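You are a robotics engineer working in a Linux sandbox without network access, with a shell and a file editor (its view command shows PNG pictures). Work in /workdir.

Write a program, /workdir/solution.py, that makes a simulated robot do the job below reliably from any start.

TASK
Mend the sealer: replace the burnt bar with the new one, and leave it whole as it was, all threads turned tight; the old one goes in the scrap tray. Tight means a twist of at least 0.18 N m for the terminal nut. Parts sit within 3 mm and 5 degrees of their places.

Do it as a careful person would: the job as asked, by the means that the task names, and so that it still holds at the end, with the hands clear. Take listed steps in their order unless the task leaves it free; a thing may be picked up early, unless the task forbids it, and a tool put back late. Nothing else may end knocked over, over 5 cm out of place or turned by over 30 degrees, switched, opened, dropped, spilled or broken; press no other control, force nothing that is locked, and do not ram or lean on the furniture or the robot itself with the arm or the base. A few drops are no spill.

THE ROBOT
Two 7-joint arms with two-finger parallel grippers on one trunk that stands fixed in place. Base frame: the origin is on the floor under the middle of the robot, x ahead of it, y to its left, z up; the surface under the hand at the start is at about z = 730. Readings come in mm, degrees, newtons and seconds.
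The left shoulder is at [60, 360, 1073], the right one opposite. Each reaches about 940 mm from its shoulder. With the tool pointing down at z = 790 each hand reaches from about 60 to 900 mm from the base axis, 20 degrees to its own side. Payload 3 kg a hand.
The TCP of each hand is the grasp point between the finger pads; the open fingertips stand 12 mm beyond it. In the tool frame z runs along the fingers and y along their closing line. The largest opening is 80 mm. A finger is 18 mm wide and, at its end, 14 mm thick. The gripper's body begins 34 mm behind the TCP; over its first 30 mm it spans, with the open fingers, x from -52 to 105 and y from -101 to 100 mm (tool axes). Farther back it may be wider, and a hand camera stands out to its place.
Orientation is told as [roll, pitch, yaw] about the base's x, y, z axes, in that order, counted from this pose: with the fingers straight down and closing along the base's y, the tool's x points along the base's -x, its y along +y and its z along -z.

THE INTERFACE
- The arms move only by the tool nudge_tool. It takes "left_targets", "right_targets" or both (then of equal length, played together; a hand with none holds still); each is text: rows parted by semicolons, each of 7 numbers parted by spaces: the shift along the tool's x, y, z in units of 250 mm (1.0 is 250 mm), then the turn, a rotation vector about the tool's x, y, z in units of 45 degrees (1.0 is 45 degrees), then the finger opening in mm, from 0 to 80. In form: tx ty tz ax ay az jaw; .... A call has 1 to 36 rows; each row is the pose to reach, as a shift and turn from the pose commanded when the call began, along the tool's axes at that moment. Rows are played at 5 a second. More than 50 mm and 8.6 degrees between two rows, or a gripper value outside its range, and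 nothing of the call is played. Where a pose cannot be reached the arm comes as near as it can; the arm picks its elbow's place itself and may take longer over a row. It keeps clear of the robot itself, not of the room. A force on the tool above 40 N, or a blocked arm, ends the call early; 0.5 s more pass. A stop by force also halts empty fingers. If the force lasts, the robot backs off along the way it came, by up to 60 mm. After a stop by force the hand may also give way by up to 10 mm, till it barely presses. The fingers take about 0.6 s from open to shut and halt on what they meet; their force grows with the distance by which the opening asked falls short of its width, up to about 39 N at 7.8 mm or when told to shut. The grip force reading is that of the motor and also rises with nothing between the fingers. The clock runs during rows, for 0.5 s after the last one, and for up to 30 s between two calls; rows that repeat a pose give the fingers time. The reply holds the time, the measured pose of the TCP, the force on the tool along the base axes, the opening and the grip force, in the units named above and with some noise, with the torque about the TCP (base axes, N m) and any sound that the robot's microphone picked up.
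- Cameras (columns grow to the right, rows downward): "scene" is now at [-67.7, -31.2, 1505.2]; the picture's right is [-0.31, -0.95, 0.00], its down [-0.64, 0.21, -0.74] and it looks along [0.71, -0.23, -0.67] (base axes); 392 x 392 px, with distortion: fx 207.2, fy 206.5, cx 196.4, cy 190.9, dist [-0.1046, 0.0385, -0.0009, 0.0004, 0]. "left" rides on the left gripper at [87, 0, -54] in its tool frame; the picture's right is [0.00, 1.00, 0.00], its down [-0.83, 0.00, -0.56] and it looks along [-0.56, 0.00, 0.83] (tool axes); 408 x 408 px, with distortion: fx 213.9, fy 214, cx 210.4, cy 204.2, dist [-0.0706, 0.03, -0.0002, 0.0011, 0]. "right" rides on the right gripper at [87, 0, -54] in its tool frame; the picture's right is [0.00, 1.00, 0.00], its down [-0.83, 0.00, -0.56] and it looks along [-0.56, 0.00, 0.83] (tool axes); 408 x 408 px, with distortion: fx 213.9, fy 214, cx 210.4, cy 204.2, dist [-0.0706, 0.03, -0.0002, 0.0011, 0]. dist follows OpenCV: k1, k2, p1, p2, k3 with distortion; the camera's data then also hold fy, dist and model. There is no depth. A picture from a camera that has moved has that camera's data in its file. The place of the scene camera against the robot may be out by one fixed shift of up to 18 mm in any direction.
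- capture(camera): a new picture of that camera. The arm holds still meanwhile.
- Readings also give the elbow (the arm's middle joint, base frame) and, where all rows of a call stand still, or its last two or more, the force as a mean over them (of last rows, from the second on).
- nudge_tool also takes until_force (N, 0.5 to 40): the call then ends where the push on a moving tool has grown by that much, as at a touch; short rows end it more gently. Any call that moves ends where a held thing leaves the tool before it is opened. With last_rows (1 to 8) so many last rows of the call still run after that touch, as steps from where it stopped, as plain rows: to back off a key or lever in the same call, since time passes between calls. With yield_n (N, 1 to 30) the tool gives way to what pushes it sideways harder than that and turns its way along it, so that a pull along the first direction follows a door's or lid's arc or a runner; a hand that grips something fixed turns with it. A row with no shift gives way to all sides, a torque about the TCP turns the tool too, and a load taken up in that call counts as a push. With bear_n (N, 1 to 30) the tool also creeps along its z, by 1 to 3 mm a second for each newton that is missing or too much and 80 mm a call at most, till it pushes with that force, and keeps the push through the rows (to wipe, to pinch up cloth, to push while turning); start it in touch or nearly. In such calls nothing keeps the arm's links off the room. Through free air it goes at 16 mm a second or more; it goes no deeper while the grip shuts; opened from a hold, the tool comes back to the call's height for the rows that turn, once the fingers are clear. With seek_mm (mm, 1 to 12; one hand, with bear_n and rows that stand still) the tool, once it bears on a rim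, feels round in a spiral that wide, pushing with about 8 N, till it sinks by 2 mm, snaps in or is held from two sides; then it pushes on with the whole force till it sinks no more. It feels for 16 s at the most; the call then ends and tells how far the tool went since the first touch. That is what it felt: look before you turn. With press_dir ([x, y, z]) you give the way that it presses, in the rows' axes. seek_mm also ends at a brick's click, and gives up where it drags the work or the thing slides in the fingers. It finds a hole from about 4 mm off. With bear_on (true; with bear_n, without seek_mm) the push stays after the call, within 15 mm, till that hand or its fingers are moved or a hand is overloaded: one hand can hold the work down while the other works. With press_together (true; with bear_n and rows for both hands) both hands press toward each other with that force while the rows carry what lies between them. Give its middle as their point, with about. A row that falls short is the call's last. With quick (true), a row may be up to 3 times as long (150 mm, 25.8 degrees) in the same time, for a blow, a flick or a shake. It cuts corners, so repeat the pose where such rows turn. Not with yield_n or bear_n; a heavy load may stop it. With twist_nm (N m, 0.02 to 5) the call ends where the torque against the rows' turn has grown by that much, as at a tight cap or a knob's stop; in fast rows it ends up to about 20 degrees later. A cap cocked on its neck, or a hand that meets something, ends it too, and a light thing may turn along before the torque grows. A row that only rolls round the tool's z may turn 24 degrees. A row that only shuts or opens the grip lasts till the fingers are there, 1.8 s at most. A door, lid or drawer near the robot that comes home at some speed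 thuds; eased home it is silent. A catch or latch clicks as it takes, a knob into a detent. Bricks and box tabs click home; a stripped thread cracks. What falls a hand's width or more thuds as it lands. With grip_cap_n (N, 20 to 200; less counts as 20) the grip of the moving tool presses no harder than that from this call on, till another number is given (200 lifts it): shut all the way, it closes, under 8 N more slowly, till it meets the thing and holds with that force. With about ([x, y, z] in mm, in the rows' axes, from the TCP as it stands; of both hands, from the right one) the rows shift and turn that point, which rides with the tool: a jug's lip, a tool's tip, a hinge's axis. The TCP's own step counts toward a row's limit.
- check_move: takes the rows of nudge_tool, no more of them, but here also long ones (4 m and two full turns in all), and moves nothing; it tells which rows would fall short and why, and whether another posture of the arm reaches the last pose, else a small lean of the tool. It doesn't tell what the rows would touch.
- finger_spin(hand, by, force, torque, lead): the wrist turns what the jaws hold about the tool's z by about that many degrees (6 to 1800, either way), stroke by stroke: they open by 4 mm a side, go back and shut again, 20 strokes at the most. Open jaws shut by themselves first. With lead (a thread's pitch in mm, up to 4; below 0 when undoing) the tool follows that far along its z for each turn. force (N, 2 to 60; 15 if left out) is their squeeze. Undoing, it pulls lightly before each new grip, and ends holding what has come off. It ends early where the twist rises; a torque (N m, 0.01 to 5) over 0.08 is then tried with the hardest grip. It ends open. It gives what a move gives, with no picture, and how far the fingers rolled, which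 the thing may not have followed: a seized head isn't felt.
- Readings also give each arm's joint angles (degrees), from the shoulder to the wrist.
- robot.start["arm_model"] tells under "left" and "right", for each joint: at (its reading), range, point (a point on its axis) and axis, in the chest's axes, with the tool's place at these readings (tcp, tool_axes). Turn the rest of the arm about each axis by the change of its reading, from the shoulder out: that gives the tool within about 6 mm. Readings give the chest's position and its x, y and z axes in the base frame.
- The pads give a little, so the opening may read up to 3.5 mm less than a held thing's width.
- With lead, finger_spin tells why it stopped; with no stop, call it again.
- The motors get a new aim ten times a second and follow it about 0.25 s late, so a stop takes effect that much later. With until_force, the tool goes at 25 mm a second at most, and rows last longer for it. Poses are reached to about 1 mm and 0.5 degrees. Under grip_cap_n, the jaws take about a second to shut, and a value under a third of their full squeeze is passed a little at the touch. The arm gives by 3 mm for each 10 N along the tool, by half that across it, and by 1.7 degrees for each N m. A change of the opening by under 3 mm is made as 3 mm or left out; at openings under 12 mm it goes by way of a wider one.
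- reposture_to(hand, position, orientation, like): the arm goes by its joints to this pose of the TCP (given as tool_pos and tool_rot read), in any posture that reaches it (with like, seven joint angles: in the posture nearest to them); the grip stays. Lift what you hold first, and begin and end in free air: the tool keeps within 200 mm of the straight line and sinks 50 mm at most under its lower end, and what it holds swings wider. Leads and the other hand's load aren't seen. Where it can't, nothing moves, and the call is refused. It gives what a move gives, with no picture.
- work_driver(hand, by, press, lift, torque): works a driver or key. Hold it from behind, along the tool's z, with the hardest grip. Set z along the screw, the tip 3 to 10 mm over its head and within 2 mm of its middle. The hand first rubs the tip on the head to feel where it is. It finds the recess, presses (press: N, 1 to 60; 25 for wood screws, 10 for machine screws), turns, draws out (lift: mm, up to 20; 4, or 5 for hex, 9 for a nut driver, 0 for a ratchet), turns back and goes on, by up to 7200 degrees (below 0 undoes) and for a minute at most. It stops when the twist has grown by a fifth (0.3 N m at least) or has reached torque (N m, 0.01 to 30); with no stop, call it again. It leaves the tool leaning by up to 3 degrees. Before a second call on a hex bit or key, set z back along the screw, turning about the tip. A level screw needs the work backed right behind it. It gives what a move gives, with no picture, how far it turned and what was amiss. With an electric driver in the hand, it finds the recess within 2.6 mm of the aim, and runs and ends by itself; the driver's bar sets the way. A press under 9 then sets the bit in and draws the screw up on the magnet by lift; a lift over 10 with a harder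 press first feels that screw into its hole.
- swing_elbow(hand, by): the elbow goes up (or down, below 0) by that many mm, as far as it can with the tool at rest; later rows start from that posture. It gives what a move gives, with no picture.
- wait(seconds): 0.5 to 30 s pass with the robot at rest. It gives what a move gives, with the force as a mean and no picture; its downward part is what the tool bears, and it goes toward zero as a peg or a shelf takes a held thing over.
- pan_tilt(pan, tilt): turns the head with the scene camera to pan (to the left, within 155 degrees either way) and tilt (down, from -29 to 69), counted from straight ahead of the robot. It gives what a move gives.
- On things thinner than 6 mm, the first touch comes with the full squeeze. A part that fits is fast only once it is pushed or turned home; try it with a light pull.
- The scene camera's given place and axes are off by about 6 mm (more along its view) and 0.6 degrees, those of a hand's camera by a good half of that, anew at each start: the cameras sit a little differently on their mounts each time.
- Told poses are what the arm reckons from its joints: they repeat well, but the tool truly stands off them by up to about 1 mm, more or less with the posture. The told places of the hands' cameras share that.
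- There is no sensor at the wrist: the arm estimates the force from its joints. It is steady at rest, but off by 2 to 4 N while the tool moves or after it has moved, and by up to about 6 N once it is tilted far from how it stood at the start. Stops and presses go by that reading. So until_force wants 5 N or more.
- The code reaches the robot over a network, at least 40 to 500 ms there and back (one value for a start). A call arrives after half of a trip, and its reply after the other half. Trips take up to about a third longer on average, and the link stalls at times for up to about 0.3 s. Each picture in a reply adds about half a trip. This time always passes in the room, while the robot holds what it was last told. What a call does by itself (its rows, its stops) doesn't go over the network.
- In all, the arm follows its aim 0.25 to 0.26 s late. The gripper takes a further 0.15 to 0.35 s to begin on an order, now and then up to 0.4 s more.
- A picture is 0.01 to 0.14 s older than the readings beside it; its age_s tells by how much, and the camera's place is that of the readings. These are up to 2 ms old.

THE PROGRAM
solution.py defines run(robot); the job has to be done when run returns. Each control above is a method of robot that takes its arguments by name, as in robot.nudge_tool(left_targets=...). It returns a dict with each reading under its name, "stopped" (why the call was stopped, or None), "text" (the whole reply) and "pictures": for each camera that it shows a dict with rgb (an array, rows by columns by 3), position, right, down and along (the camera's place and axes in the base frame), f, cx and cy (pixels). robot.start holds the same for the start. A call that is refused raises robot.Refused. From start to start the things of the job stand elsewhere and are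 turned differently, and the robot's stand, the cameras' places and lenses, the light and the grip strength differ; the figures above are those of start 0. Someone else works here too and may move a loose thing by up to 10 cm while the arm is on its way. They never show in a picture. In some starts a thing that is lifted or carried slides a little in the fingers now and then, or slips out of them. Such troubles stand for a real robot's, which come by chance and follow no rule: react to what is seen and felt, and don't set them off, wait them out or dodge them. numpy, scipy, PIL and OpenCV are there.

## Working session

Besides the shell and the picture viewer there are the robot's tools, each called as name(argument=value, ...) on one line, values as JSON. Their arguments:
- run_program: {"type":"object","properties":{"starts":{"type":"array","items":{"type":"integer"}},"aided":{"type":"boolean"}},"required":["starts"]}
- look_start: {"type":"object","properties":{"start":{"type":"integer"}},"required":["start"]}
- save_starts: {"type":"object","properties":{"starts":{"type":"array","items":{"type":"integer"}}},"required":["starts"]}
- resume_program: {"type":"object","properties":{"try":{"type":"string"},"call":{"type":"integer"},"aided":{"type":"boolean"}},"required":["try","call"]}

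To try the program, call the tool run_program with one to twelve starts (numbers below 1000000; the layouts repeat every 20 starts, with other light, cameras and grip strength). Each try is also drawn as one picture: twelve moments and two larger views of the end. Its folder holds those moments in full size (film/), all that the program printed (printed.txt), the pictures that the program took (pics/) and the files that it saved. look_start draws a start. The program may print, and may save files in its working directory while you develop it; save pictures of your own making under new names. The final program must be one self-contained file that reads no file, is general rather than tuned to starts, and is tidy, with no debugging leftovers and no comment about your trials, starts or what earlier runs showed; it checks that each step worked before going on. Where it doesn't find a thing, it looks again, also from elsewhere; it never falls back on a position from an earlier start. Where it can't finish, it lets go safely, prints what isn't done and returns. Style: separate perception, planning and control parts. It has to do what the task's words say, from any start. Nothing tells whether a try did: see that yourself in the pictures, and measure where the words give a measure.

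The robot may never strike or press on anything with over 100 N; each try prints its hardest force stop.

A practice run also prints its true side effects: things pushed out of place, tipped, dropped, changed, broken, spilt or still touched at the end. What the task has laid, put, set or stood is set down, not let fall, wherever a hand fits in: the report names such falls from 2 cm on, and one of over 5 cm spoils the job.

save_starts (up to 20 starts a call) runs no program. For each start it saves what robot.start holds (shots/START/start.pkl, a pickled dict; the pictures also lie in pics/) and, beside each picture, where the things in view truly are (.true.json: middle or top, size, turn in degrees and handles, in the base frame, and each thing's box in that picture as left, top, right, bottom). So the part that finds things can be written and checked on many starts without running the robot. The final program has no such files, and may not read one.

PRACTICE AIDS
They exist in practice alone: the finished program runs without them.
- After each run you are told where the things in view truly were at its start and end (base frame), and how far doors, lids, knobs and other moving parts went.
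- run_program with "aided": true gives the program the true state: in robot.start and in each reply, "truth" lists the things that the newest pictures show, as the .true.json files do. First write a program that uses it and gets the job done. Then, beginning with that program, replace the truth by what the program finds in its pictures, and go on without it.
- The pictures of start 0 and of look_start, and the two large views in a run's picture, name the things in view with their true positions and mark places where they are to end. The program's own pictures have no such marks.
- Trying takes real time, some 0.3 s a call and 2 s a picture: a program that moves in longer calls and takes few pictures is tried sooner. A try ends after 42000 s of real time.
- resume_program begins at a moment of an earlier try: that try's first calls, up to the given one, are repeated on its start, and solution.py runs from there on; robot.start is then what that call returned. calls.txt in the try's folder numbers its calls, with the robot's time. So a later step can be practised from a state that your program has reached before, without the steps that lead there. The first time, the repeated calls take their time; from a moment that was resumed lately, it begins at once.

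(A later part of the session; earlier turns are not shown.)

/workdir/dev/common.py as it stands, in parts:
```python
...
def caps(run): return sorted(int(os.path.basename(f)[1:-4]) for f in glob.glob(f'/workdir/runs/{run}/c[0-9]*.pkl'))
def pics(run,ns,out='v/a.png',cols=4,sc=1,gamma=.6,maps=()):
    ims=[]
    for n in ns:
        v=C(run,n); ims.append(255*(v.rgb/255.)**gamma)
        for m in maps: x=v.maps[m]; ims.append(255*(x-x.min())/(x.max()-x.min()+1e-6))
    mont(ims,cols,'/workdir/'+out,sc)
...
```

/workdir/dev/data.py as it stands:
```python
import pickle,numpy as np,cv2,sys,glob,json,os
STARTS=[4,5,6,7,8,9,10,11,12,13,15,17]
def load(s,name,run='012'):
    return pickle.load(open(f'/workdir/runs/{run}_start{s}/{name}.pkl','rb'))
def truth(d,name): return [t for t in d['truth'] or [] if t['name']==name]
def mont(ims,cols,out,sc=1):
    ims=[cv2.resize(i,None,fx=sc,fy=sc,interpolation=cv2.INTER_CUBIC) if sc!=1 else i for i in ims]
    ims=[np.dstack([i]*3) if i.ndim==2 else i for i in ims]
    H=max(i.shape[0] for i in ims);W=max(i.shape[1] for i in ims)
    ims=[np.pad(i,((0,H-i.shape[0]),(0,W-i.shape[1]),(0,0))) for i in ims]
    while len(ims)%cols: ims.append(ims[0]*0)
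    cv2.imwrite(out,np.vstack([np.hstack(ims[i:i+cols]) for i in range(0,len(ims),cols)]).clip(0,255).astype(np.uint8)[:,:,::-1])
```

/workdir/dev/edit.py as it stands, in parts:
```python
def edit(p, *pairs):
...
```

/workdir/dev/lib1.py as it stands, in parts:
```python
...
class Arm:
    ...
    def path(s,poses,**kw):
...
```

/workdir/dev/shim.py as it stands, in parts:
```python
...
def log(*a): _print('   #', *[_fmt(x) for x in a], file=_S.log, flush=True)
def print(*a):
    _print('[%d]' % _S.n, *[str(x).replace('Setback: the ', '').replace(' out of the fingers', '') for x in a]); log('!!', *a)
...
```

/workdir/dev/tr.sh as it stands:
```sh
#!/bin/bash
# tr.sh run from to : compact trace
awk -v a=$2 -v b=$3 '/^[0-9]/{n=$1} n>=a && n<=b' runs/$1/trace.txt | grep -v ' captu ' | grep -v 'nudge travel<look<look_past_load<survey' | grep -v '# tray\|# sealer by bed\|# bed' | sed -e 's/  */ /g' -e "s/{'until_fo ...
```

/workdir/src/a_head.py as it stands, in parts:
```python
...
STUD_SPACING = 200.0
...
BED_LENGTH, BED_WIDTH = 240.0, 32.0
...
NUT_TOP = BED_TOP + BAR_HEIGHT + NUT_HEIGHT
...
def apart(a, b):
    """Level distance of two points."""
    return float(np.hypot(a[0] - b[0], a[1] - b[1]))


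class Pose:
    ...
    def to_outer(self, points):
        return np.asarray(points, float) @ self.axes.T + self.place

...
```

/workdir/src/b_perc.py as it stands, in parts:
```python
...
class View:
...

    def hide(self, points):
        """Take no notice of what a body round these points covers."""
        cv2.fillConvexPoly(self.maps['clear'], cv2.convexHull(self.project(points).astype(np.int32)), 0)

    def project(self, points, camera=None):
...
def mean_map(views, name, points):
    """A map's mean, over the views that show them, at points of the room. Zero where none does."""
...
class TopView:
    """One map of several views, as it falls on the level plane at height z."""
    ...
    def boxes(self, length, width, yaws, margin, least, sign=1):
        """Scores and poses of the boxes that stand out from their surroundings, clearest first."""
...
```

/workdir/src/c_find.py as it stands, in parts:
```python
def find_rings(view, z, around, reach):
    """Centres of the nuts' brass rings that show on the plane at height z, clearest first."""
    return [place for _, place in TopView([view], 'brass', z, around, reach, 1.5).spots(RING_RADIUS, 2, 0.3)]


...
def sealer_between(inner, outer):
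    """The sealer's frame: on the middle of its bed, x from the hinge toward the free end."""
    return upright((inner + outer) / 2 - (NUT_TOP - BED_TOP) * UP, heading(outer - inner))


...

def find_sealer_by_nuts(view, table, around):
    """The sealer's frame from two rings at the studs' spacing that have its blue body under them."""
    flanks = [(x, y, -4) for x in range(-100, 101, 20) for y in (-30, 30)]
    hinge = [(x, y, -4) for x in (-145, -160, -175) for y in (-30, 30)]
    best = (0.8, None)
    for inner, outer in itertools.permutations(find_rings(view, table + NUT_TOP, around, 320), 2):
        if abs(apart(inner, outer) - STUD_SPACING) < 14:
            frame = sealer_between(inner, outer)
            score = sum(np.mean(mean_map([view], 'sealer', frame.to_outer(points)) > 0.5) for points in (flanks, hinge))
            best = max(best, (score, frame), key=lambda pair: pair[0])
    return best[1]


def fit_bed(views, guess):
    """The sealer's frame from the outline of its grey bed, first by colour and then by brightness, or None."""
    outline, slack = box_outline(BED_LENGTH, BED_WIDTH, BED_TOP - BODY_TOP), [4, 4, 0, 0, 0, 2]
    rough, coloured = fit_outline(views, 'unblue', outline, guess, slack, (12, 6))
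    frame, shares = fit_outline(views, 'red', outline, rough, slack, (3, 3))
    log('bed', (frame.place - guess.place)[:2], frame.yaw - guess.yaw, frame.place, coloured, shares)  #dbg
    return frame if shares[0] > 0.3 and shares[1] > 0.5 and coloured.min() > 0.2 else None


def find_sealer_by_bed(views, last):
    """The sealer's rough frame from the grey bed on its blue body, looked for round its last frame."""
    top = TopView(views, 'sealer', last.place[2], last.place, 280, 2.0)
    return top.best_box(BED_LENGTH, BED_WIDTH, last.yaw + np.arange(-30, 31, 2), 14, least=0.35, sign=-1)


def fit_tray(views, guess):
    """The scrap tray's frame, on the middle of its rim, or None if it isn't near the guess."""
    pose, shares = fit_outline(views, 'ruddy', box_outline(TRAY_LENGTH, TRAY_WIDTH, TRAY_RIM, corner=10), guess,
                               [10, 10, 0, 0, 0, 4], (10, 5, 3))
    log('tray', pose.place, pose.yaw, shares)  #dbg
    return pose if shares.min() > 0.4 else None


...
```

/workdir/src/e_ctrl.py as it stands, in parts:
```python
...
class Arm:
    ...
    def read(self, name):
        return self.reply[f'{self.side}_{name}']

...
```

View /workdir/runs/037_start53/film.png

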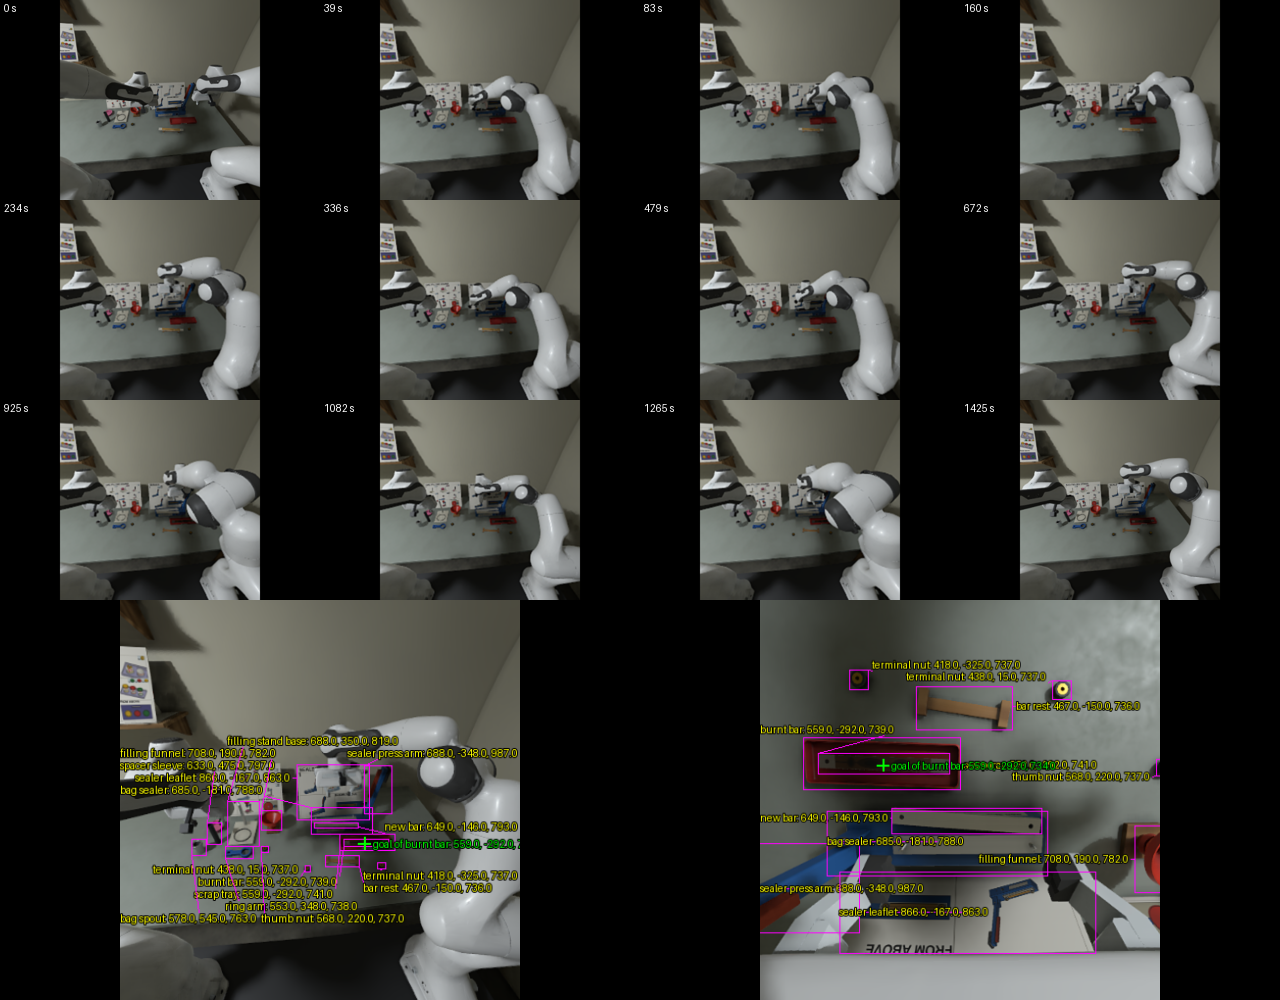

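```bash
cd /workdir && cat > /tmp/p1.py <<'E'
exec(open('/workdir/dev/common.py').read())
pics('037_start53',[252,254,260,262],cols=4,maps=('white','pale'))
E
python3 /tmp/p1.py; dev/tr.sh 037_start46 1 2000 200 | grep -n 'INJECT\|!!' | head -20
```

```text
87: # INJECT (scrap_old_bar burnt bar) 20
89: # !! Setback: the burnt bar slipped out of the fingers.
143: # INJECT (fit_new_bar new bar) 22
145: # !! Setback: the new bar slipped out of the fingers.
262: # !! Setback: the arm fell short of a pose.
265: # !! Setback: the arm fell short of a pose.
268: # !! Setback: the arm fell short of a pose.
271: # !! Setback: the arm fell short of a pose.
274: # !! Setback: the arm fell short of a pose.
277: # !! Setback: the arm fell short of a pose.
280: # !! Setback: the arm fell short of a pose.
284: # !! Setback: the arm fell short of a pose.
287: # !! Setback: the arm fell short of a pose.
290: # !! Setback: the arm fell short of a pose.
293: # !! Setback: the arm fell short of a pose.
296: # !! Setback: the arm fell short of a pose.
299: # !! Setback: the arm fell short of a pose.
302: # !! Setback: the arm fell short of a pose.
305: # !! Setback: the arm fell short of a pose.
309: # !! done (the new bar is not on the sealer the inner nut has not been tightened the outer nut has not been tightened)
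```

View /workdir/v/a.png

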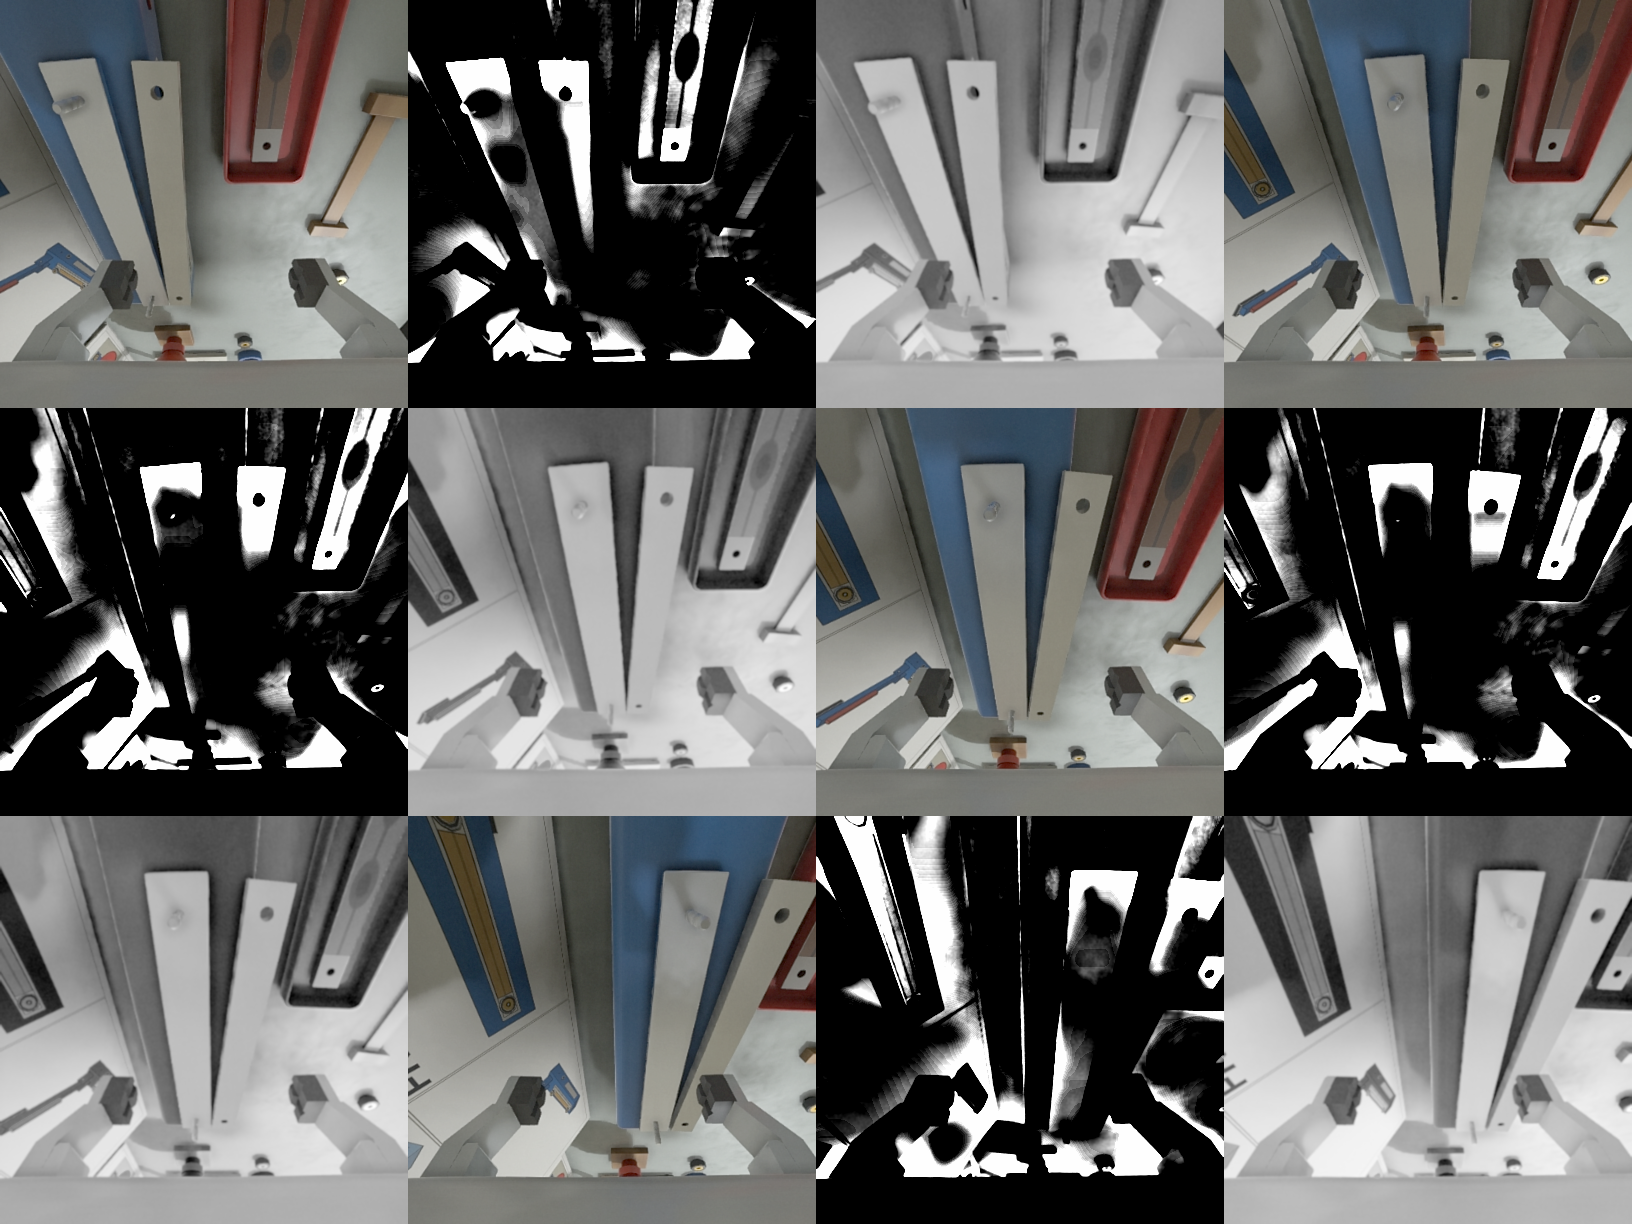

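```bash
cd /workdir && dev/tr.sh 037_start46 1 2000 200 | sed -n '143,264p' | grep -v '# taped\|# bar burnt\|# rest' | cut -c1-170
```

```text
 # INJECT (fit_new_bar new bar) 22
161 524.6 travel<thread_bar_on_studs<fit_new_bar<_experiment [676.3, -139.0, 846.6] [0.6, 0.0, 90.8] F [0.6, 2.1, 0.8] w 0.0 j [-20.6, 44.8] e-63 
 # !! Setback: the new bar slipped out of the fingers.
162 526.1 set_opening<draw_back<clear_hands<_experiment [676.3, -139.0, 846.6] [0.6, 0.0, 90.8] F [0.6, 2.2, 0.8] w 8.0 j [-20.6, 44.8] e-63 
163 528.2 feel<draw_back<clear_hands<_experiment uf12.0 [676.5, -139.4, 871.9] [0.6, 0.0, 90.8] F [2.5, 0.8, -1.4] w 8.0 j [-19.3, 47.2] e-61 
 # bar new bar [] None [0. 0.]
 # guesses ((0.54 [ 681.39 -148.75 804.4 ] 93.00) (0.31 [ 718.89 -281.25 804.4 ] 150.00) (0.31 [756.39 28.75 804.4 ] 6.00) (0.19 [ 591.39 -236.25 742.4 ] 105.00))
170 547.8 travel<look<_looks<_look_at_bar [654.6, -174.3, 869.4] [-0.1, 0.0, 93.3] F [0.7, 0.7, -0.1] w 79.7 j [-26.2, 44.3] e-83 
172 549.9 travel<look<_looks<_look_at_bar [710.8, -171.9, 869.1] [0.1, 0.1, 93.2] F [0.8, 1.5, -0.6] w 79.7 j [-26.9, 50.5] e-80 
 # bare 24.00 [ 685.64 -129. 787.76] 89.32 [0.03 0.07 1. ] [0.19 0.34] 0.07 0.00
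 # bare 10.00 [ 677.42 -149.92 795.29] 89.69 [-0.14 -0.02 0.99] [0.92 0.53] -0.07 0.00
 # bar new bar [] None [0. 0.]
 # bare 24.00 [ 691.4 -159.55 793.16] 90.04 [0.03 0.01 1. ] [0.36 0.31] 0.36 0.00
 # bare 10.00 [ 697.34 -149.85 795.18] 90.39 [ 0.11 -0.02 0.99] [0.96 0.54] 0.59 0.00
 # lies new bar [ 700.95 -149.55 782.69] 90.39 [ 0.99 0.01 -0.11] [-104.72 -14.39 -13.92 95.23 -13.46 -9.49] False
174 553.3 travel<look<_looks<_look_at_bar [669.5, -175.2, 863.0] [0.2, -0.1, 90.3] F [1.0, 1.5, -0.7] w 79.7 j [-25.9, 45.2] e-82 
176 555.4 travel<look<_looks<_look_at_bar [725.2, -174.4, 856.3] [0.2, -0.1, 90.4] F [1.3, 0.7, 0.2] w 79.7 j [-26.6, 51.0] e-78 
 # bare 24.00 [ 683.5 -151.84 784.22] 90.02 [ 0.08 -0.13 0.99] [0.85 0.23] 0.08 0.00
 # bare 10.00 [ 697.1 -149.78 795.29] 90.38 [ 0.19 -0.01 0.98] [0.97 0.54] 0.42 0.00
 # lies new bar [ 699.77 -149.58 782.57] 90.38 [ 0.98 0.01 -0.19] [-104.75 -13.2 -13.29 95.22 -12.3 -10.36] False
 # grip None False
 # drag [ 706.29 -149.74 807.88] [ 0.38 -0. 14. ] 9 [706.09 -59.74 807.88] 0.00
178 559.8 travel<drag<pick_up<fetch [707.2, -150.0, 832.9] [-0.2, 14.1, 0.2] F [1.5, 1.1, -0.4] w 69.9 j [-9.0, 66.2] e-43 
179 564.7 feel<drag<pick_up<fetch uf6.0 [706.5, -149.4, 806.0] [-0.1, 14.2, 0.5] F [0.1, 1.2, 0.4] w 69.9 j [-9.3, 64.0] e-44 21 the TOUCH 
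180 567.8 drag<pick_up<fetch<fit_new_bar {'bear_n': 8.0} [706.2, -60.7, 805.9] [0.0, 13.7, 0.4] F [2.6, -1.2, 6.2] w 69.9 j [-8.9, 68.1] e-41 
181 569.1 drag<pick_up<fetch<fit_new_bar [705.2, -59.6, 827.5] [0.0, 13.9, 0.4] F [1.0, 2.3, -1.0] w 69.9 j [-8.4, 69.7] e-41 
 # bar new bar [] None [0. 0.]
 # guesses ((0.55 [ 682.07 -149.58 804.4 ] 93.00) (0.21 [704.57 77.92 742.4 ] 123.00) (0.22 [694.57 97.92 804.4 ] 45.00) (0.33 [ 719.57 -282.08 804.4 ] 150.00))
188 589.9 travel<look<_looks<_look_at_bar [656.0, -176.1, 869.4] [-0.4, -0.2, 93.4] F [0.6, 0.7, -0.3] w 79.7 j [-24.2, 43.3] e-76 
190 592.0 travel<look<_looks<_look_at_bar [711.4, -173.0, 868.7] [0.1, 0.0, 92.9] F [0.7, 1.4, -0.1] w 79.7 j [-24.8, 50.1] e-75 
 # bare 24.00 [ 685.38 -130.83 782.94] 89.32 [0.01 0.09 1. ] [0.2 0.33] 0.03 0.00
 # bare 10.00 [ 683.36 -150.38 814.07] 92.58 [-0.04 0.12 0.99] [0.94 0.31] -0.18 0.00
 # bar new bar [] None [0. 0.]
 # bare 24.00 [ 689.24 -158.49 792.34] 88.78 [0.05 0.01 1. ] [0.22 0.03] 0.30 0.00
 # bare 10.00 [ 696.31 -162.41 797.68] 91.09 [ 0.06 -0.07 1. ] [0.52 0.28] 0.52 0.00
 # bare 24.00 [ 832.25 -101.32 726.41] 88.86 [ 0.49 -0.01 0.87] [0.21 0.74] 0.39 0.00
 # bare 10.00 [ 808.56 -106.39 762.18] 100.48 [ 0.07 -0.32 0.94] [0.6 0.48] 0.22 0.00
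 # bar new bar [] None [0. 0.]
 # guesses ((0.52 [ 679.57 -149.58 804.4 ] 93.00) (0.32 [754.57 52.92 804.4 ] 93.00) (0.21 [ 744.57 -172.08 742.4 ] 93.00) (0.19 [722.07 62.92 742.4 ] 129.00))
199 625.6 travel<look<_looks<_look_at_bar [725.1, 91.6, 870.4] [0.1, -0.1, 93.0] F [1.3, 1.1, 0.8] w 79.7 j [-40.5, 78.0] e-24 
201 628.0 travel<look<_looks<_look_at_bar [727.9, 26.4, 869.2] [-0.1, 0.0, 92.8] F [1.6, 1.2, 0.1] w 79.7 j [-42.6, 69.1] e-78 
 # bare 24.00 [755.72 47.84 798.87] 90.31 [ 0.01 -0. 1. ] [0.32 0.1 ] 0.04 -0.04
 # bare 10.00 [751.9 48.18 800.76] 92.47 [-0.02 0.02 1. ] [0.3 0.13] 0.02 -0.02
 # bar new bar [] None [0. 0.]
 # bare 24.00 [828.5 17.31 747.14] 85.78 [0.32 0.09 0.94] [0.72 0.42] 0.56 0.00
 # bare 10.00 [822.24 11.77 753.67] 91.45 [0.03 0.05 1. ] [0.67 0.22] 0.58 0.00
 # bare 24.00 [828.07 16.59 747.36] 85.93 [0.36 0.08 0.93] [0.77 0.43] 0.57 0.00
 # bare 10.00 [818.8 12.22 759.67] 90.01 [-0. 0.09 1. ] [0.58 0.21] 0.60 0.00
203 634.6 travel<look<_looks<_look_at_bar [718.2, -198.6, 907.6] [-0.1, -0.1, 92.8] F [1.8, 1.7, -0.5] w 79.7 j [-38.7, 58.7] e-120 
205 636.7 travel<look<_looks<_look_at_bar [774.6, -194.1, 917.7] [0.0, 0.0, 92.9] F [0.2, 1.3, -0.1] w 79.7 j [-39.9, 67.0] e-101 
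 # bare 24.00 [ 746.83 -170.02 741.48] 91.32 [-0.01 0.16 0.99] [0.06 0.32] -0.00 0.00
 # bare 10.00 [ 730.13 -184.29 729.47] 90.21 [-0.01 -0.16 0.99] [0.15 0.41] 0.04 0.00
 # bar new bar [] None [0. 0.]
 # bare 24.00 [ 692.87 -149.43 804.32] 92.60 [0.12 0.09 0.99] [0.01 0.09] 0.67 0.00
 # bare 10.00 [ 697.12 -148.8 795.01] 90.02 [ 0.02 -0.02 1. ] [1. 0.55] 0.80 0.00
207 641.5 travel<look<_looks<_look_at_bar [669.7, -174.8, 860.4] [-0.1, 0.0, 90.3] F [2.5, 0.6, 0.3] w 79.7 j [-41.5, 50.4] e-130 
209 643.5 travel<look<_looks<_look_at_bar [724.4, -174.4, 858.5] [0.1, 0.0, 90.4] F [0.6, 2.4, -0.8] w 79.7 j [-42.0, 56.5] e-121 
 # bare 24.00 [ 683.41 -141.05 793.9 ] 89.92 [-0. -0. 1.] [0.11 0.23] -0.06 0.00
 # bare 10.00 [ 697.12 -149.51 794.84] 90.41 [ 0.14 -0.02 0.99] [0.97 0.55] 0.42 0.00
 # lies new bar [ 700.35 -149.26 782.25] 90.41 [ 0.99 0.01 -0.14] [-104.43 -13.83 -13.97 95.54 -12.83 -10.34] False
211 646.2 travel<look<_looks<_look_at_bar [669.3, -174.7, 863.4] [-0.1, 0.0, 90.4] F [2.7, 1.4, 0.2] w 79.7 j [-41.3, 50.6] e-130 
213 648.3 travel<look<_looks<_look_at_bar [725.4, -174.1, 854.6] [0.1, 0.0, 90.4] F [-1.0, 1.2, -1.6] w 79.7 j [-42.2, 56.4] e-120 
 # bare 24.00 [ 686.21 -150.04 783.09] 89.95 [ 0.18 -0.09 0.98] [0.14 0.19] 0.17 0.00
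 # bare 10.00 [ 697.33 -149.87 795.81] 90.33 [ 0.21 -0.01 0.98] [0.95 0.55] 0.42 0.00
 # lies new bar [ 699.72 -149.7 783.03] 90.33 [ 0.98 0.01 -0.21] [-104.87 -13.05 -12.65 95.11 -12.33 -10.09] False
 # grip None False
 # drag [ 706.54 -149.83 808.26] [ 0.33 0. 14. ] 9 [706.34 -59.83 808.26] 0.00
215 652.6 travel<drag<pick_up<fetch [706.5, -149.4, 833.9] [-0.3, 13.9, -0.2] F [1.9, -1.1, 0.8] w 69.9 j [-22.2, 68.1] e-81 
216 657.7 feel<drag<pick_up<fetch uf6.0 [707.0, -149.4, 805.7] [0.0, 13.9, 0.3] F [2.9, 1.0, 1.8] w 69.9 j [-22.8, 65.9] e-80 21 the TOUCH 
217 660.9 drag<pick_up<fetch<fit_new_bar {'bear_n': 8.0} [707.4, -60.8, 805.3] [0.0, 13.8, 0.2] F [2.6, -2.9, 7.4] w 69.4 j [-21.8, 70.3] e-69 
218 662.2 drag<pick_up<fetch<fit_new_bar [705.7, -59.9, 826.5] [0.0, 13.9, 0.2] F [0.4, 1.4, -0.8] w 69.9 j [-21.0, 71.6] e-69 
 # bar new bar [] None [0. 0.]
 # guesses ((0.54 [ 682.02 -152.2 804.4 ] 93.00) (0.30 [754.52 27.8 804.4 ] 6.00) (0.20 [722.02 60.3 742.4 ] 129.00) (0.23 [692.02 97.8 804.4 ] 42.00))
225 682.9 travel<look<_looks<_look_at_bar [655.3, -179.0, 870.0] [0.0, 0.1, 93.0] F [1.0, 1.0, 0.3] w 79.7 j [-41.8, 50.3] e-135 
227 684.9 travel<look<_looks<_look_at_bar [711.5, -176.5, 868.7] [0.1, 0.0, 92.8] F [1.2, 1.3, -0.2] w 79.7 j [-42.6, 56.5] e-127 
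 # bare 24.00 [ 685.62 -130.86 782.13] 89.29 [-0.02 0.09 1. ] [0.17 0.16] 0.03 0.00
 # bare 10.00 [ 677.56 -149.56 793.96] 89.70 [-0.13 -0.02 0.99] [0.93 0.54] -0.08 0.00
 # bar new bar [] None [0. 0.]
 # bare 24.00 [ 690.48 -158.75 793.82] 89.69 [-0.02 0.03 1. ] [0.21 0.36] 0.36 0.00
 # bare 10.00 [ 698.18 -166.28 798.46] 90.45 [ 0.36 -0.07 0.93] [0.72 0.34] 0.55 0.00
 # bare 24.00 [ 816.03 -108.23 745.86] 88.18 [ 0.53 -0.01 0.85] [0.08 0.7 ] 0.19 0.00
 # bare 10.00 [820.4 -97.11 740.55] 92.18 [-0.01 -0.07 1. ] [0.32 0.6 ] 0.27 0.00
 # bar new bar [] None [0. 0.]
 # guesses ((0.44 [827.02 -62.2 742.4 ] 90.00) (0.37 [814.52 -62.2 754.4 ] 90.00) (0.34 [814.52 7.8 754.4 ] 93.00) (0.36 [827.02 12.8 742.4 ] 93.00))
236 719.9 travel<look<_looks<_look_at_bar [798.6, -87.4, 847.1] [0.2, 0.0, 90.0] F [-0.2, 0.5, 0.6] w 79.7 j [41.4, 70.8] e57 
 # bare 24.00 [833.1 -66.54 742.61] 89.44 [ 0.02 -0.12 0.99] [0.33 0.55] 0.46 -0.02
 # lies new bar [832.9 -65.32 732.68] 89.44 [-0.02 0.12 -0.99] [ 6.32 17.07 -73.93 204.81 14.69 -49.51] False
238 728.2 travel<unwind<measure_sealer<fetch [449.4, -245.4, 1033.7] [0.2, -0.2, 2.5] F [0.8, 0.4, -1.0] w 79.7 j [42.8, 69.1] e213 
239 729.1 travel<unwind<measure_sealer<fetch [439.8, -249.3, 1040.0] [0.2, -0.2, 0.2] F [2.0, 1.6, -0.6] w 79.7 j [42.7, 70.7] e218 
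240 731.6 repos reposture<unwind<measure_sealer<fetch {'hand': 'right', 'position': [440.0, -250.0, 1040.0], 'orientation': [np.float64(0.0), np.float64(0.0), np.float64(
241 739.5 travel<look<measure_sealer<fetch [817.0, -154.0, 870.7] [0.0, -0.1, -78.2] F [0.7, 1.2, 0.2] w 59.8 j [-3.1, 65.3] e-5 
242 740.9 travel<look<measure_sealer<fetch [840.2, -148.3, 861.5] [0.8, 0.0, -82.7] F [-2.0, 0.3, 3.7] w 59.8 j [-2.3, 73.4] e-2 ['right hand out of reach, approached as 
 # !! Setback: the arm fell short of a pose.
243 742.4 set_opening<draw_back<clear_hands<_experiment [839.1, -148.7, 860.7] [0.2, 0.2, -83.2] F [0.8, 0.8, 0.3] w 67.8 j [-2.1, 74.7] e-2 
244 744.5 feel<draw_back<clear_hands<_experiment uf12.0 [839.1, -148.8, 885.7] [0.2, 0.2, -83.2] F [1.3, 2.3, -0.7] w 67.8 j [-2.0, 77.0] e-2 
```

```bash
cd /workdir && cat > /tmp/p1.py <<'E'
exec(open('/workdir/dev/common.py').read())
print(caps('037_start46'))
pics('037_start46',[165,167,169,171,173,175,177,220,222,224,235,237],cols=4)
E
python3 /tmp/p1.py; grep -n 'sealer by bed' runs/037_start46/trace.txt; tail -5 runs/037_start46/printed.txt
```

```text
[2, 4, 7, 9, 11, 13, 20, 22, 24, 26, 28, 30, 32, 35, 37, 51, 53, 63, 65, 81, 83, 92, 94, 107, 109, 111, 113, 115, 125, 127, 129, 131, 137, 143, 145, 147, 149, 151, 153, 155, 160, 165, 167, 169, 171, 173, 175, 177, 183, 185, 187, 189, 191, 194, 196, 198, 200, 202, 204, 206, 208, 210, 212, 214, 220, 222, 224, 226, 228, 231, 233, 235, 237, 246, 248, 253, 255, 260, 262, 267, 269, 274, 276, 281, 283, 289, 291, 296, 298, 303, 305, 310, 312, 317, 319, 324, 326, 331, 333, 338, 340]
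36:   # sealer by bed ([ 0. -6.  0.] 89.99)
127:   # sealer by bed ([-2. -4.  0.] 90.10)
180:   # sealer by bed ([ 0. -4.  0.] 90.04)
214:   # sealer by bed ([ 2. -4.  0.] 90.12)
252:   # sealer by bed ([ 2. -4.  0.] 90.12)
279:   # sealer by bed ([ 2. -4.  0.] 90.12)
338:   # sealer by bed ([ 2. -4.  0.] 90.12)
365:   # sealer by bed ([162. -26.   0.] 90.12)
[320] arm fell short of a pose.
[327] arm fell short of a pose.
[334] arm fell short of a pose.
[341] arm fell short of a pose.
[344] done ['the new bar is not on the sealer', 'the inner nut has not been tightened', 'the outer nut has not been tightened']
```

View /workdir/v/a.png

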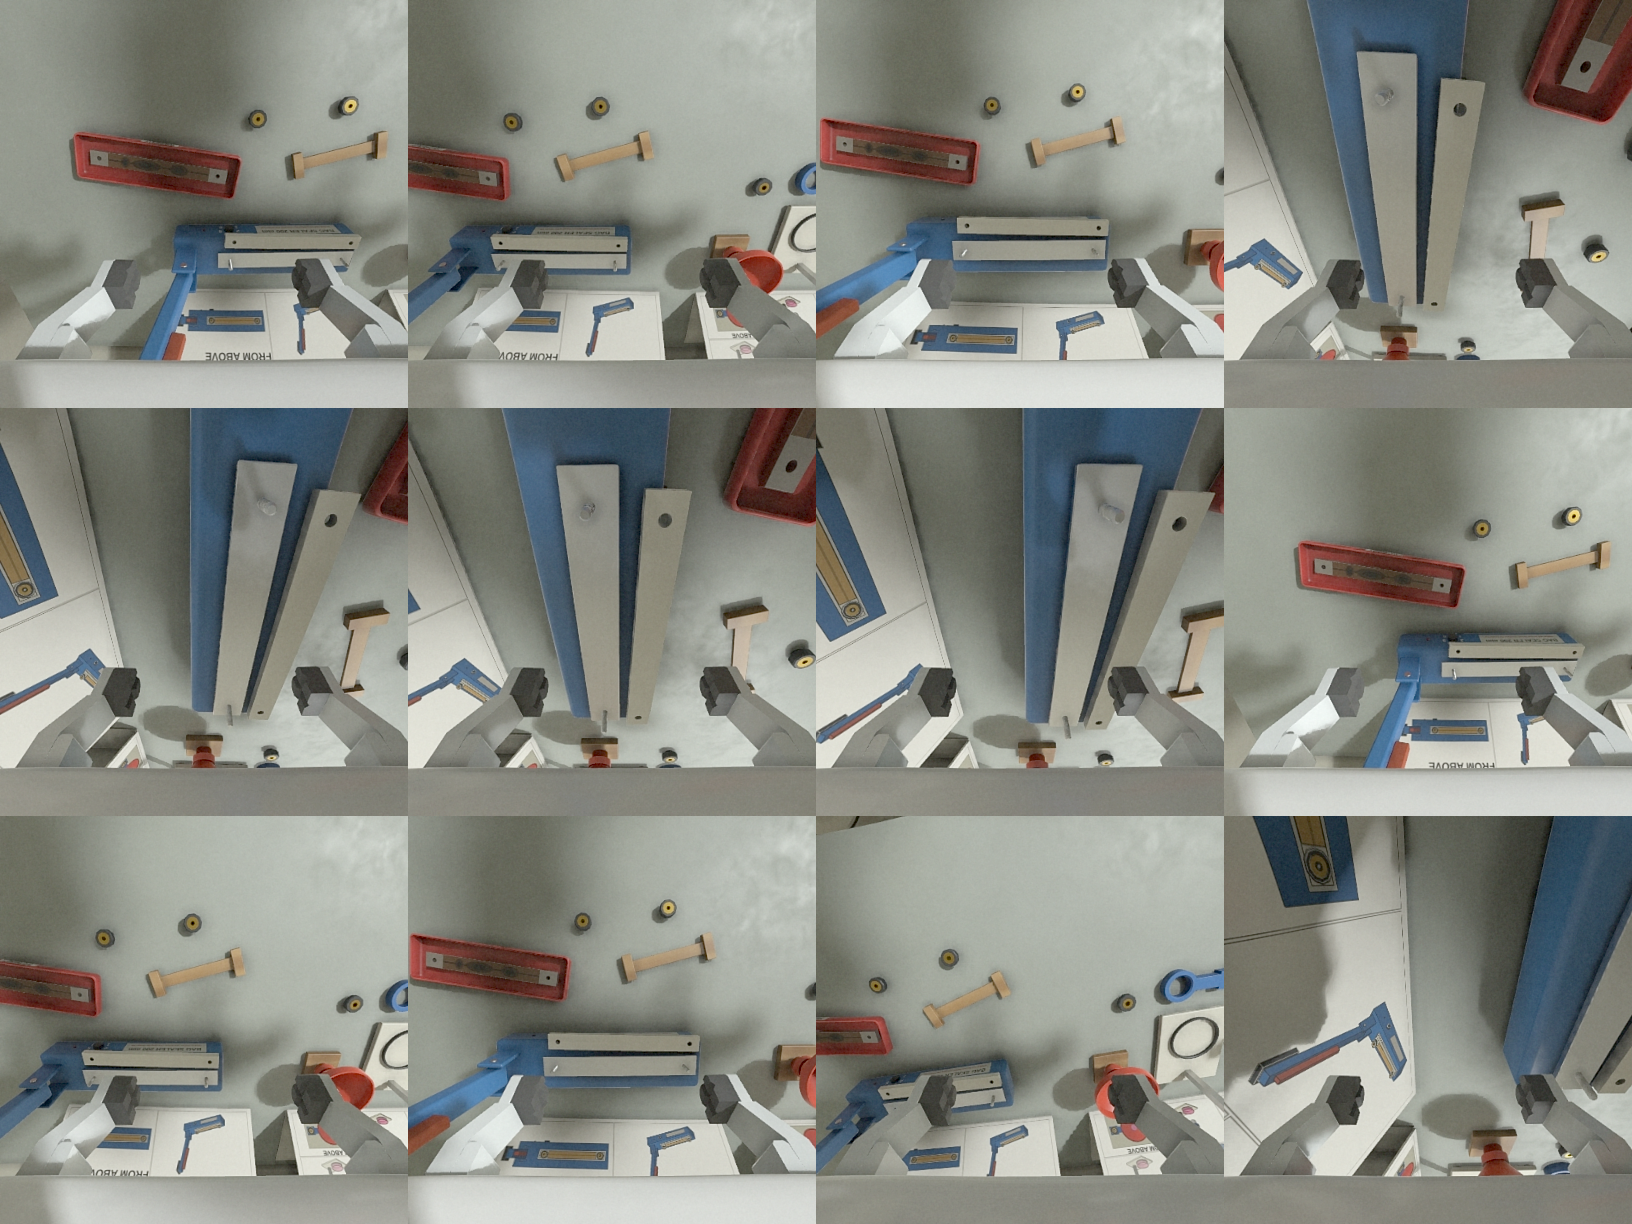

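```bash
cd /workdir && cp -r src src_v6 && cat dev/edit.py && cat > /tmp/e1.py <<'E'
import sys; sys.path.insert(0,'/workdir/dev')
from edit import edit
edit('b_perc.py',
('''    def hide(self, points):
        """Take no notice of what a body round these points covers."""
        cv2.fillConvexPoly(self.maps['clear'], cv2.convexHull(self.project(points).astype(np.int32)), 0)
''','''    def hide(self, points, name='clear'):
        """Take no notice, at all or in one map, of what a body round these points covers."""
        cv2.fillConvexPoly(self.maps[name], cv2.convexHull(self.project(points).astype(np.int32)), 0)
'''))
edit('c_find.py',
(('def find_sealer_by_nuts(view, table, around):','def fit_bed('),
'''def blue_share(views, frame):
    """How much of the body of a sealer at this frame looks blue, beside its bed and at its hinge."""
    flanks = [(x, y, -4) for x in range(-100, 101, 20) for y in (-30, 30)]
    hinge = [(x, y, -4) for x in (-145, -160, -175) for y in (-30, 30)]
    return np.mean([np.mean(mean_map(views, 'sealer', frame.to_outer(points)) > 0.5) for points in (flanks, hinge)])


def find_sealer_by_nuts(view, table, around):
    """The sealer's frame from two rings at the studs' spacing that have its blue body under them, or None."""
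    pairs = itertools.permutations(find_rings(view, table + NUT_TOP, around, 320), 2)
    frames = [sealer_between(*pair) for pair in pairs if abs(apart(*pair) - STUD_SPACING) < 14]
    best = max(frames, key=lambda frame: blue_share([view], frame), default=None)
    return best if best and blue_share([view], best) > 0.4 else None


'''),
(('def find_sealer_by_bed(views, last):','def fit_tray('),
'''def find_sealer_by_bed(views, last):
    """The sealer's rough frame from the grey bed on its blue body, if it has left its last frame; else that one."""
    top = TopView(views, 'sealer', last.place[2], last.place, 280, 2.0)
    beds = top.boxes(BED_LENGTH, BED_WIDTH, last.yaw + np.arange(-30, 31, 2), 14, least=0.35, sign=-1)
    bed = next((bed for _, bed in beds if apart(bed.place, last.place) < FARTHEST_SHIFT), last)
    log('sealer by bed', bed.place - last.place, bed.yaw, blue_share(views, bed), blue_share(views, last))  #dbg
    return bed if blue_share(views, bed) > blue_share(views, last) + 0.15 else last


'''))
E
grep -n "" dev/edit.py | head -0
```

```text
def edit(p, *pairs):
    p='/workdir/src/'+p; s=open(p).read()
    for a,b in pairs:
        if isinstance(a,tuple):
            assert s.count(a[0])==1,(p,a,s.count(a[0]))
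            i=s.index(a[0]); j=s.index(a[1],i) if a[1] else len(s); s=s[:i]+b+s[j:]
        else:
            assert s.count(a)==1,(p,a,s.count(a)); s=s.replace(a,b)
    open(p,'w').write(s)
```

```bash
cd /workdir && for d in runs/*; do if [ -f $d/trace.txt ]; then n=$(grep -c 'slipped' $d/trace.txt); i=$(grep -c 'INJECT' $d/trace.txt); if [ $n -gt $i ]; then echo $d $n $i; fi; fi; done
```

```text
runs/021_start20 1 0
runs/021_start21 1 0
runs/021_start26 1 0
runs/021_start28 1 0
runs/025_start41 3 2
runs/028_start41 6 5
runs/033_start47 4 3
runs/033_start48 5 4
runs/034_start32 1 0
runs/037_start47 5 4
runs/037_start50 5 4
runs/037_start51 6 5
runs/037_start55 5 4
```

```bash
cd /workdir && for d in 021_start20 021_start21 021_start26 021_start28 025_start41 028_start41 033_start47 033_start48 034_start32 037_start47 037_start50 037_start51 037_start55; do echo == $d; awk '/INJECT/{inj=NR} /slipped/{ if (NR-inj>3 || !inj) {print p2; print p1; print $0} } {if ($0 ~ /^[0-9]/) {p2=p1; p1=$0}}' runs/$d/trace.txt | sed -e 's/  */ /g' -e 's/ F \[.*\] T [-0-9.]*//' -e 's/ j \[[^]]*\] e[-0-9]*//' | cut -c1-200; done; ls runs | wc -l
```

```text
== 021_start20
108 377.1 nudge feel<lift_old_bar<scrap_old_bar {'until_force': 10.0} [687.2, -145.1, 839.8] [-0.1, -0.3, 89.8] w 23.2 
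109 382.4 nudge travel<look<look_past_load<lay_in_tray [555.6, -236.3, 847.4] [-0.2, -0.1, 103.8] w 0.0 stopped in row 22 (right hand): the held thing left the tool 
 # !! Setback: the burnt bar slipped out of the fingers.
== 021_start21
181 576.0 nudge fetch_nut<fit_nut [528.9, -44.4, 755.7] [0.1, 0.0, 0.3] w 27.2 
182 579.7 nudge travel<look<set_nut_on_stud<fit_nut [563.2, -43.9, 848.1] [0.0, 0.2, 0.3] w 17.1 stopped in row 13 (right hand): the held thing left the tool ['heard: thud']
 # !! Setback: the outer nut slipped out of the fingers.
== 021_start26
109 381.6 nudge set_opening<grip<lift_old_bar<scrap_old_bar [687.7, -143.7, 808.0] [0.0, 0.0, 90.1] w 23.5 
110 383.8 nudge feel<lift_old_bar<scrap_old_bar {'until_force': 10.0} [687.7, -144.6, 831.4] [0.0, 0.0, 90.1] w 0.0 stopped in row 9 (right hand): the held thing left the tool 
 # !! Setback: the burnt bar slipped out of the fingers.
== 021_start28
132 468.9 captu look<see_bar_in_hand<thread_bar_on_studs<fit_new_bar {'camera': 'right'} [477.2, -137.5, 765.3] [-0.2, -0.7, 93.3] w 23.2 
133 473.1 nudge travel<thread_bar_on_studs<fit_new_bar [527.4, -139.0, 846.0] [0.1, -0.7, 92.9] w 0.0 stopped in row 13 (right hand): the held thing left the tool ['heard: thud']
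 # !! Setback: the new bar slipped out of the fingers.
== 025_start41
150 453.1 nudge feel<take<pick_up<fetch {'until_force': 10.0} [657.9, -148.9, 816.0] [-14.0, 0.1, 90.1] w 23.5 j [-59.2, 30.3] 
151 456.9 nudge travel<set_down<park<pick_up [523.8, -113.4, 816.0] [-22.0, 0.1, 90.0] w 0.0 j [-85.0, 19.2] stopped in row 14 (right hand): the held thing left the tool 
 # !! Setback: the new bar slipped out of the fingers.
== 028_start41
333 883.4 nudge feel<take<pick_up<fetch {'until_force': 10.0} [359.4, -345.3, 756.5] [-0.3, 0.2, 89.9] w 23.5 j [88.9, 15.9] 
334 884.9 nudge travel<look<look_past_load<lay_in_tray [385.4, -353.2, 801.5] [0.3, 0.1, 84.3] w 0.0 j [57.4, 16.3] stopped in row 5 (right hand): the held thing left the tool 
 # !! Setback: the burnt bar slipped out of the fingers.
== 033_start47
265 695.4 nudge set_opening<grip<take<pick_up [537.4, -189.8, 746.9] [-1.7, 0.3, 61.6] w 23.5 
266 698.6 nudge feel<take<pick_up<fetch {'until_force': 10.0} [537.7, -189.8, 788.0] [-1.7, 0.3, 61.6] w 0.0 stopped in row 14 (right hand): the held thing left the tool 
 # !! Setback: the new bar slipped out of the fingers.
== 033_start48
164 530.9 nudge set_opening<grip<lift_old_bar<scrap_old_bar [687.3, -144.6, 809.2] [-0.2, -0.3, 89.8] w 23.5 
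165 533.2 nudge feel<lift_old_bar<scrap_old_bar<_experiment {'until_force': 10.0} [687.7, -144.7, 833.1] [-0.2, -0.3, 89.8] w 0.0 stopped in row 9 (right hand): the held thing left the tool 
 # !! Setback: the burnt bar slipped out of the fingers.
== 034_start32
103 378.3 nudge feel<lift_old_bar<scrap_old_bar {'until_force': 10.0} [637.4, -195.5, 838.9] [0.2, 0.3, 89.9] w 23.5 
104 381.2 nudge travel<look<look_past_load<lay_in_tray [581.2, -203.9, 847.0] [-0.2, 0.0, 94.4] w 0.0 stopped in row 11 (right hand): the held thing left the tool 
 # !! Setback: the burnt bar slipped out of the fingers.
== 037_start47
607 1249.3 nudge travel<set_down<park<pick_up [418.6, -287.3, 759.5] [0.0, -0.2, 90.0] w 23.0 
608 1250.2 nudge feel<set_down<park<pick_up {'until_force': 6.0} [418.4, -287.5, 756.7] [0.0, -0.2, 90.1] w 0.0 stopped in row 3 (right hand): the held thing left the tool 
 # !! Setback: the burnt bar slipped out of the fingers.
== 037_start50
186 521.3 nudge feel<take<pick_up<fetch {'until_force': 10.0} [381.3, -205.1, 754.9] [-0.1, -0.1, 89.8] w 23.4 
187 522.6 nudge travel<look<look_past_load<lay_in_tray [387.2, -247.8, 775.0] [0.2, -0.4, 86.8] w 0.0 stopped in row 5 (right hand): the held thing left the tool 
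 # !! Setback: the burnt bar slipped out of the fingers.
== 037_start51
238 651.2 nudge feel<take<pick_up<fetch {'until_force': 10.0} [579.0, -0.3, 756.2] [0.0, -0.1, 104.5] w 23.4 
239 655.3 nudge travel<set_down<park<fetch [418.6, 31.8, 770.2] [-0.2, 0.1, 93.0] w 0.0 stopped in row 18 (right hand): the held thing left the tool 
 # !! Setback: the new bar slipped out of the fingers.
== 037_start55
227 703.7 captu look<see_bar_in_hand<thread_bar_on_studs<fit_new_bar {'camera': 'right'} [357.6, -26.3, 756.0] [0.2, 0.0, 90.2] w 23.5 
228 707.1 nudge travel<thread_bar_on_studs<fit_new_bar<_experiment [369.5, -30.9, 849.0] [0.3, 0.0, 90.2] w 0.0 stopped in row 11 (right hand): the held thing left the tool 
 # !! Setback: the new bar slipped out of the fingers.
99
```

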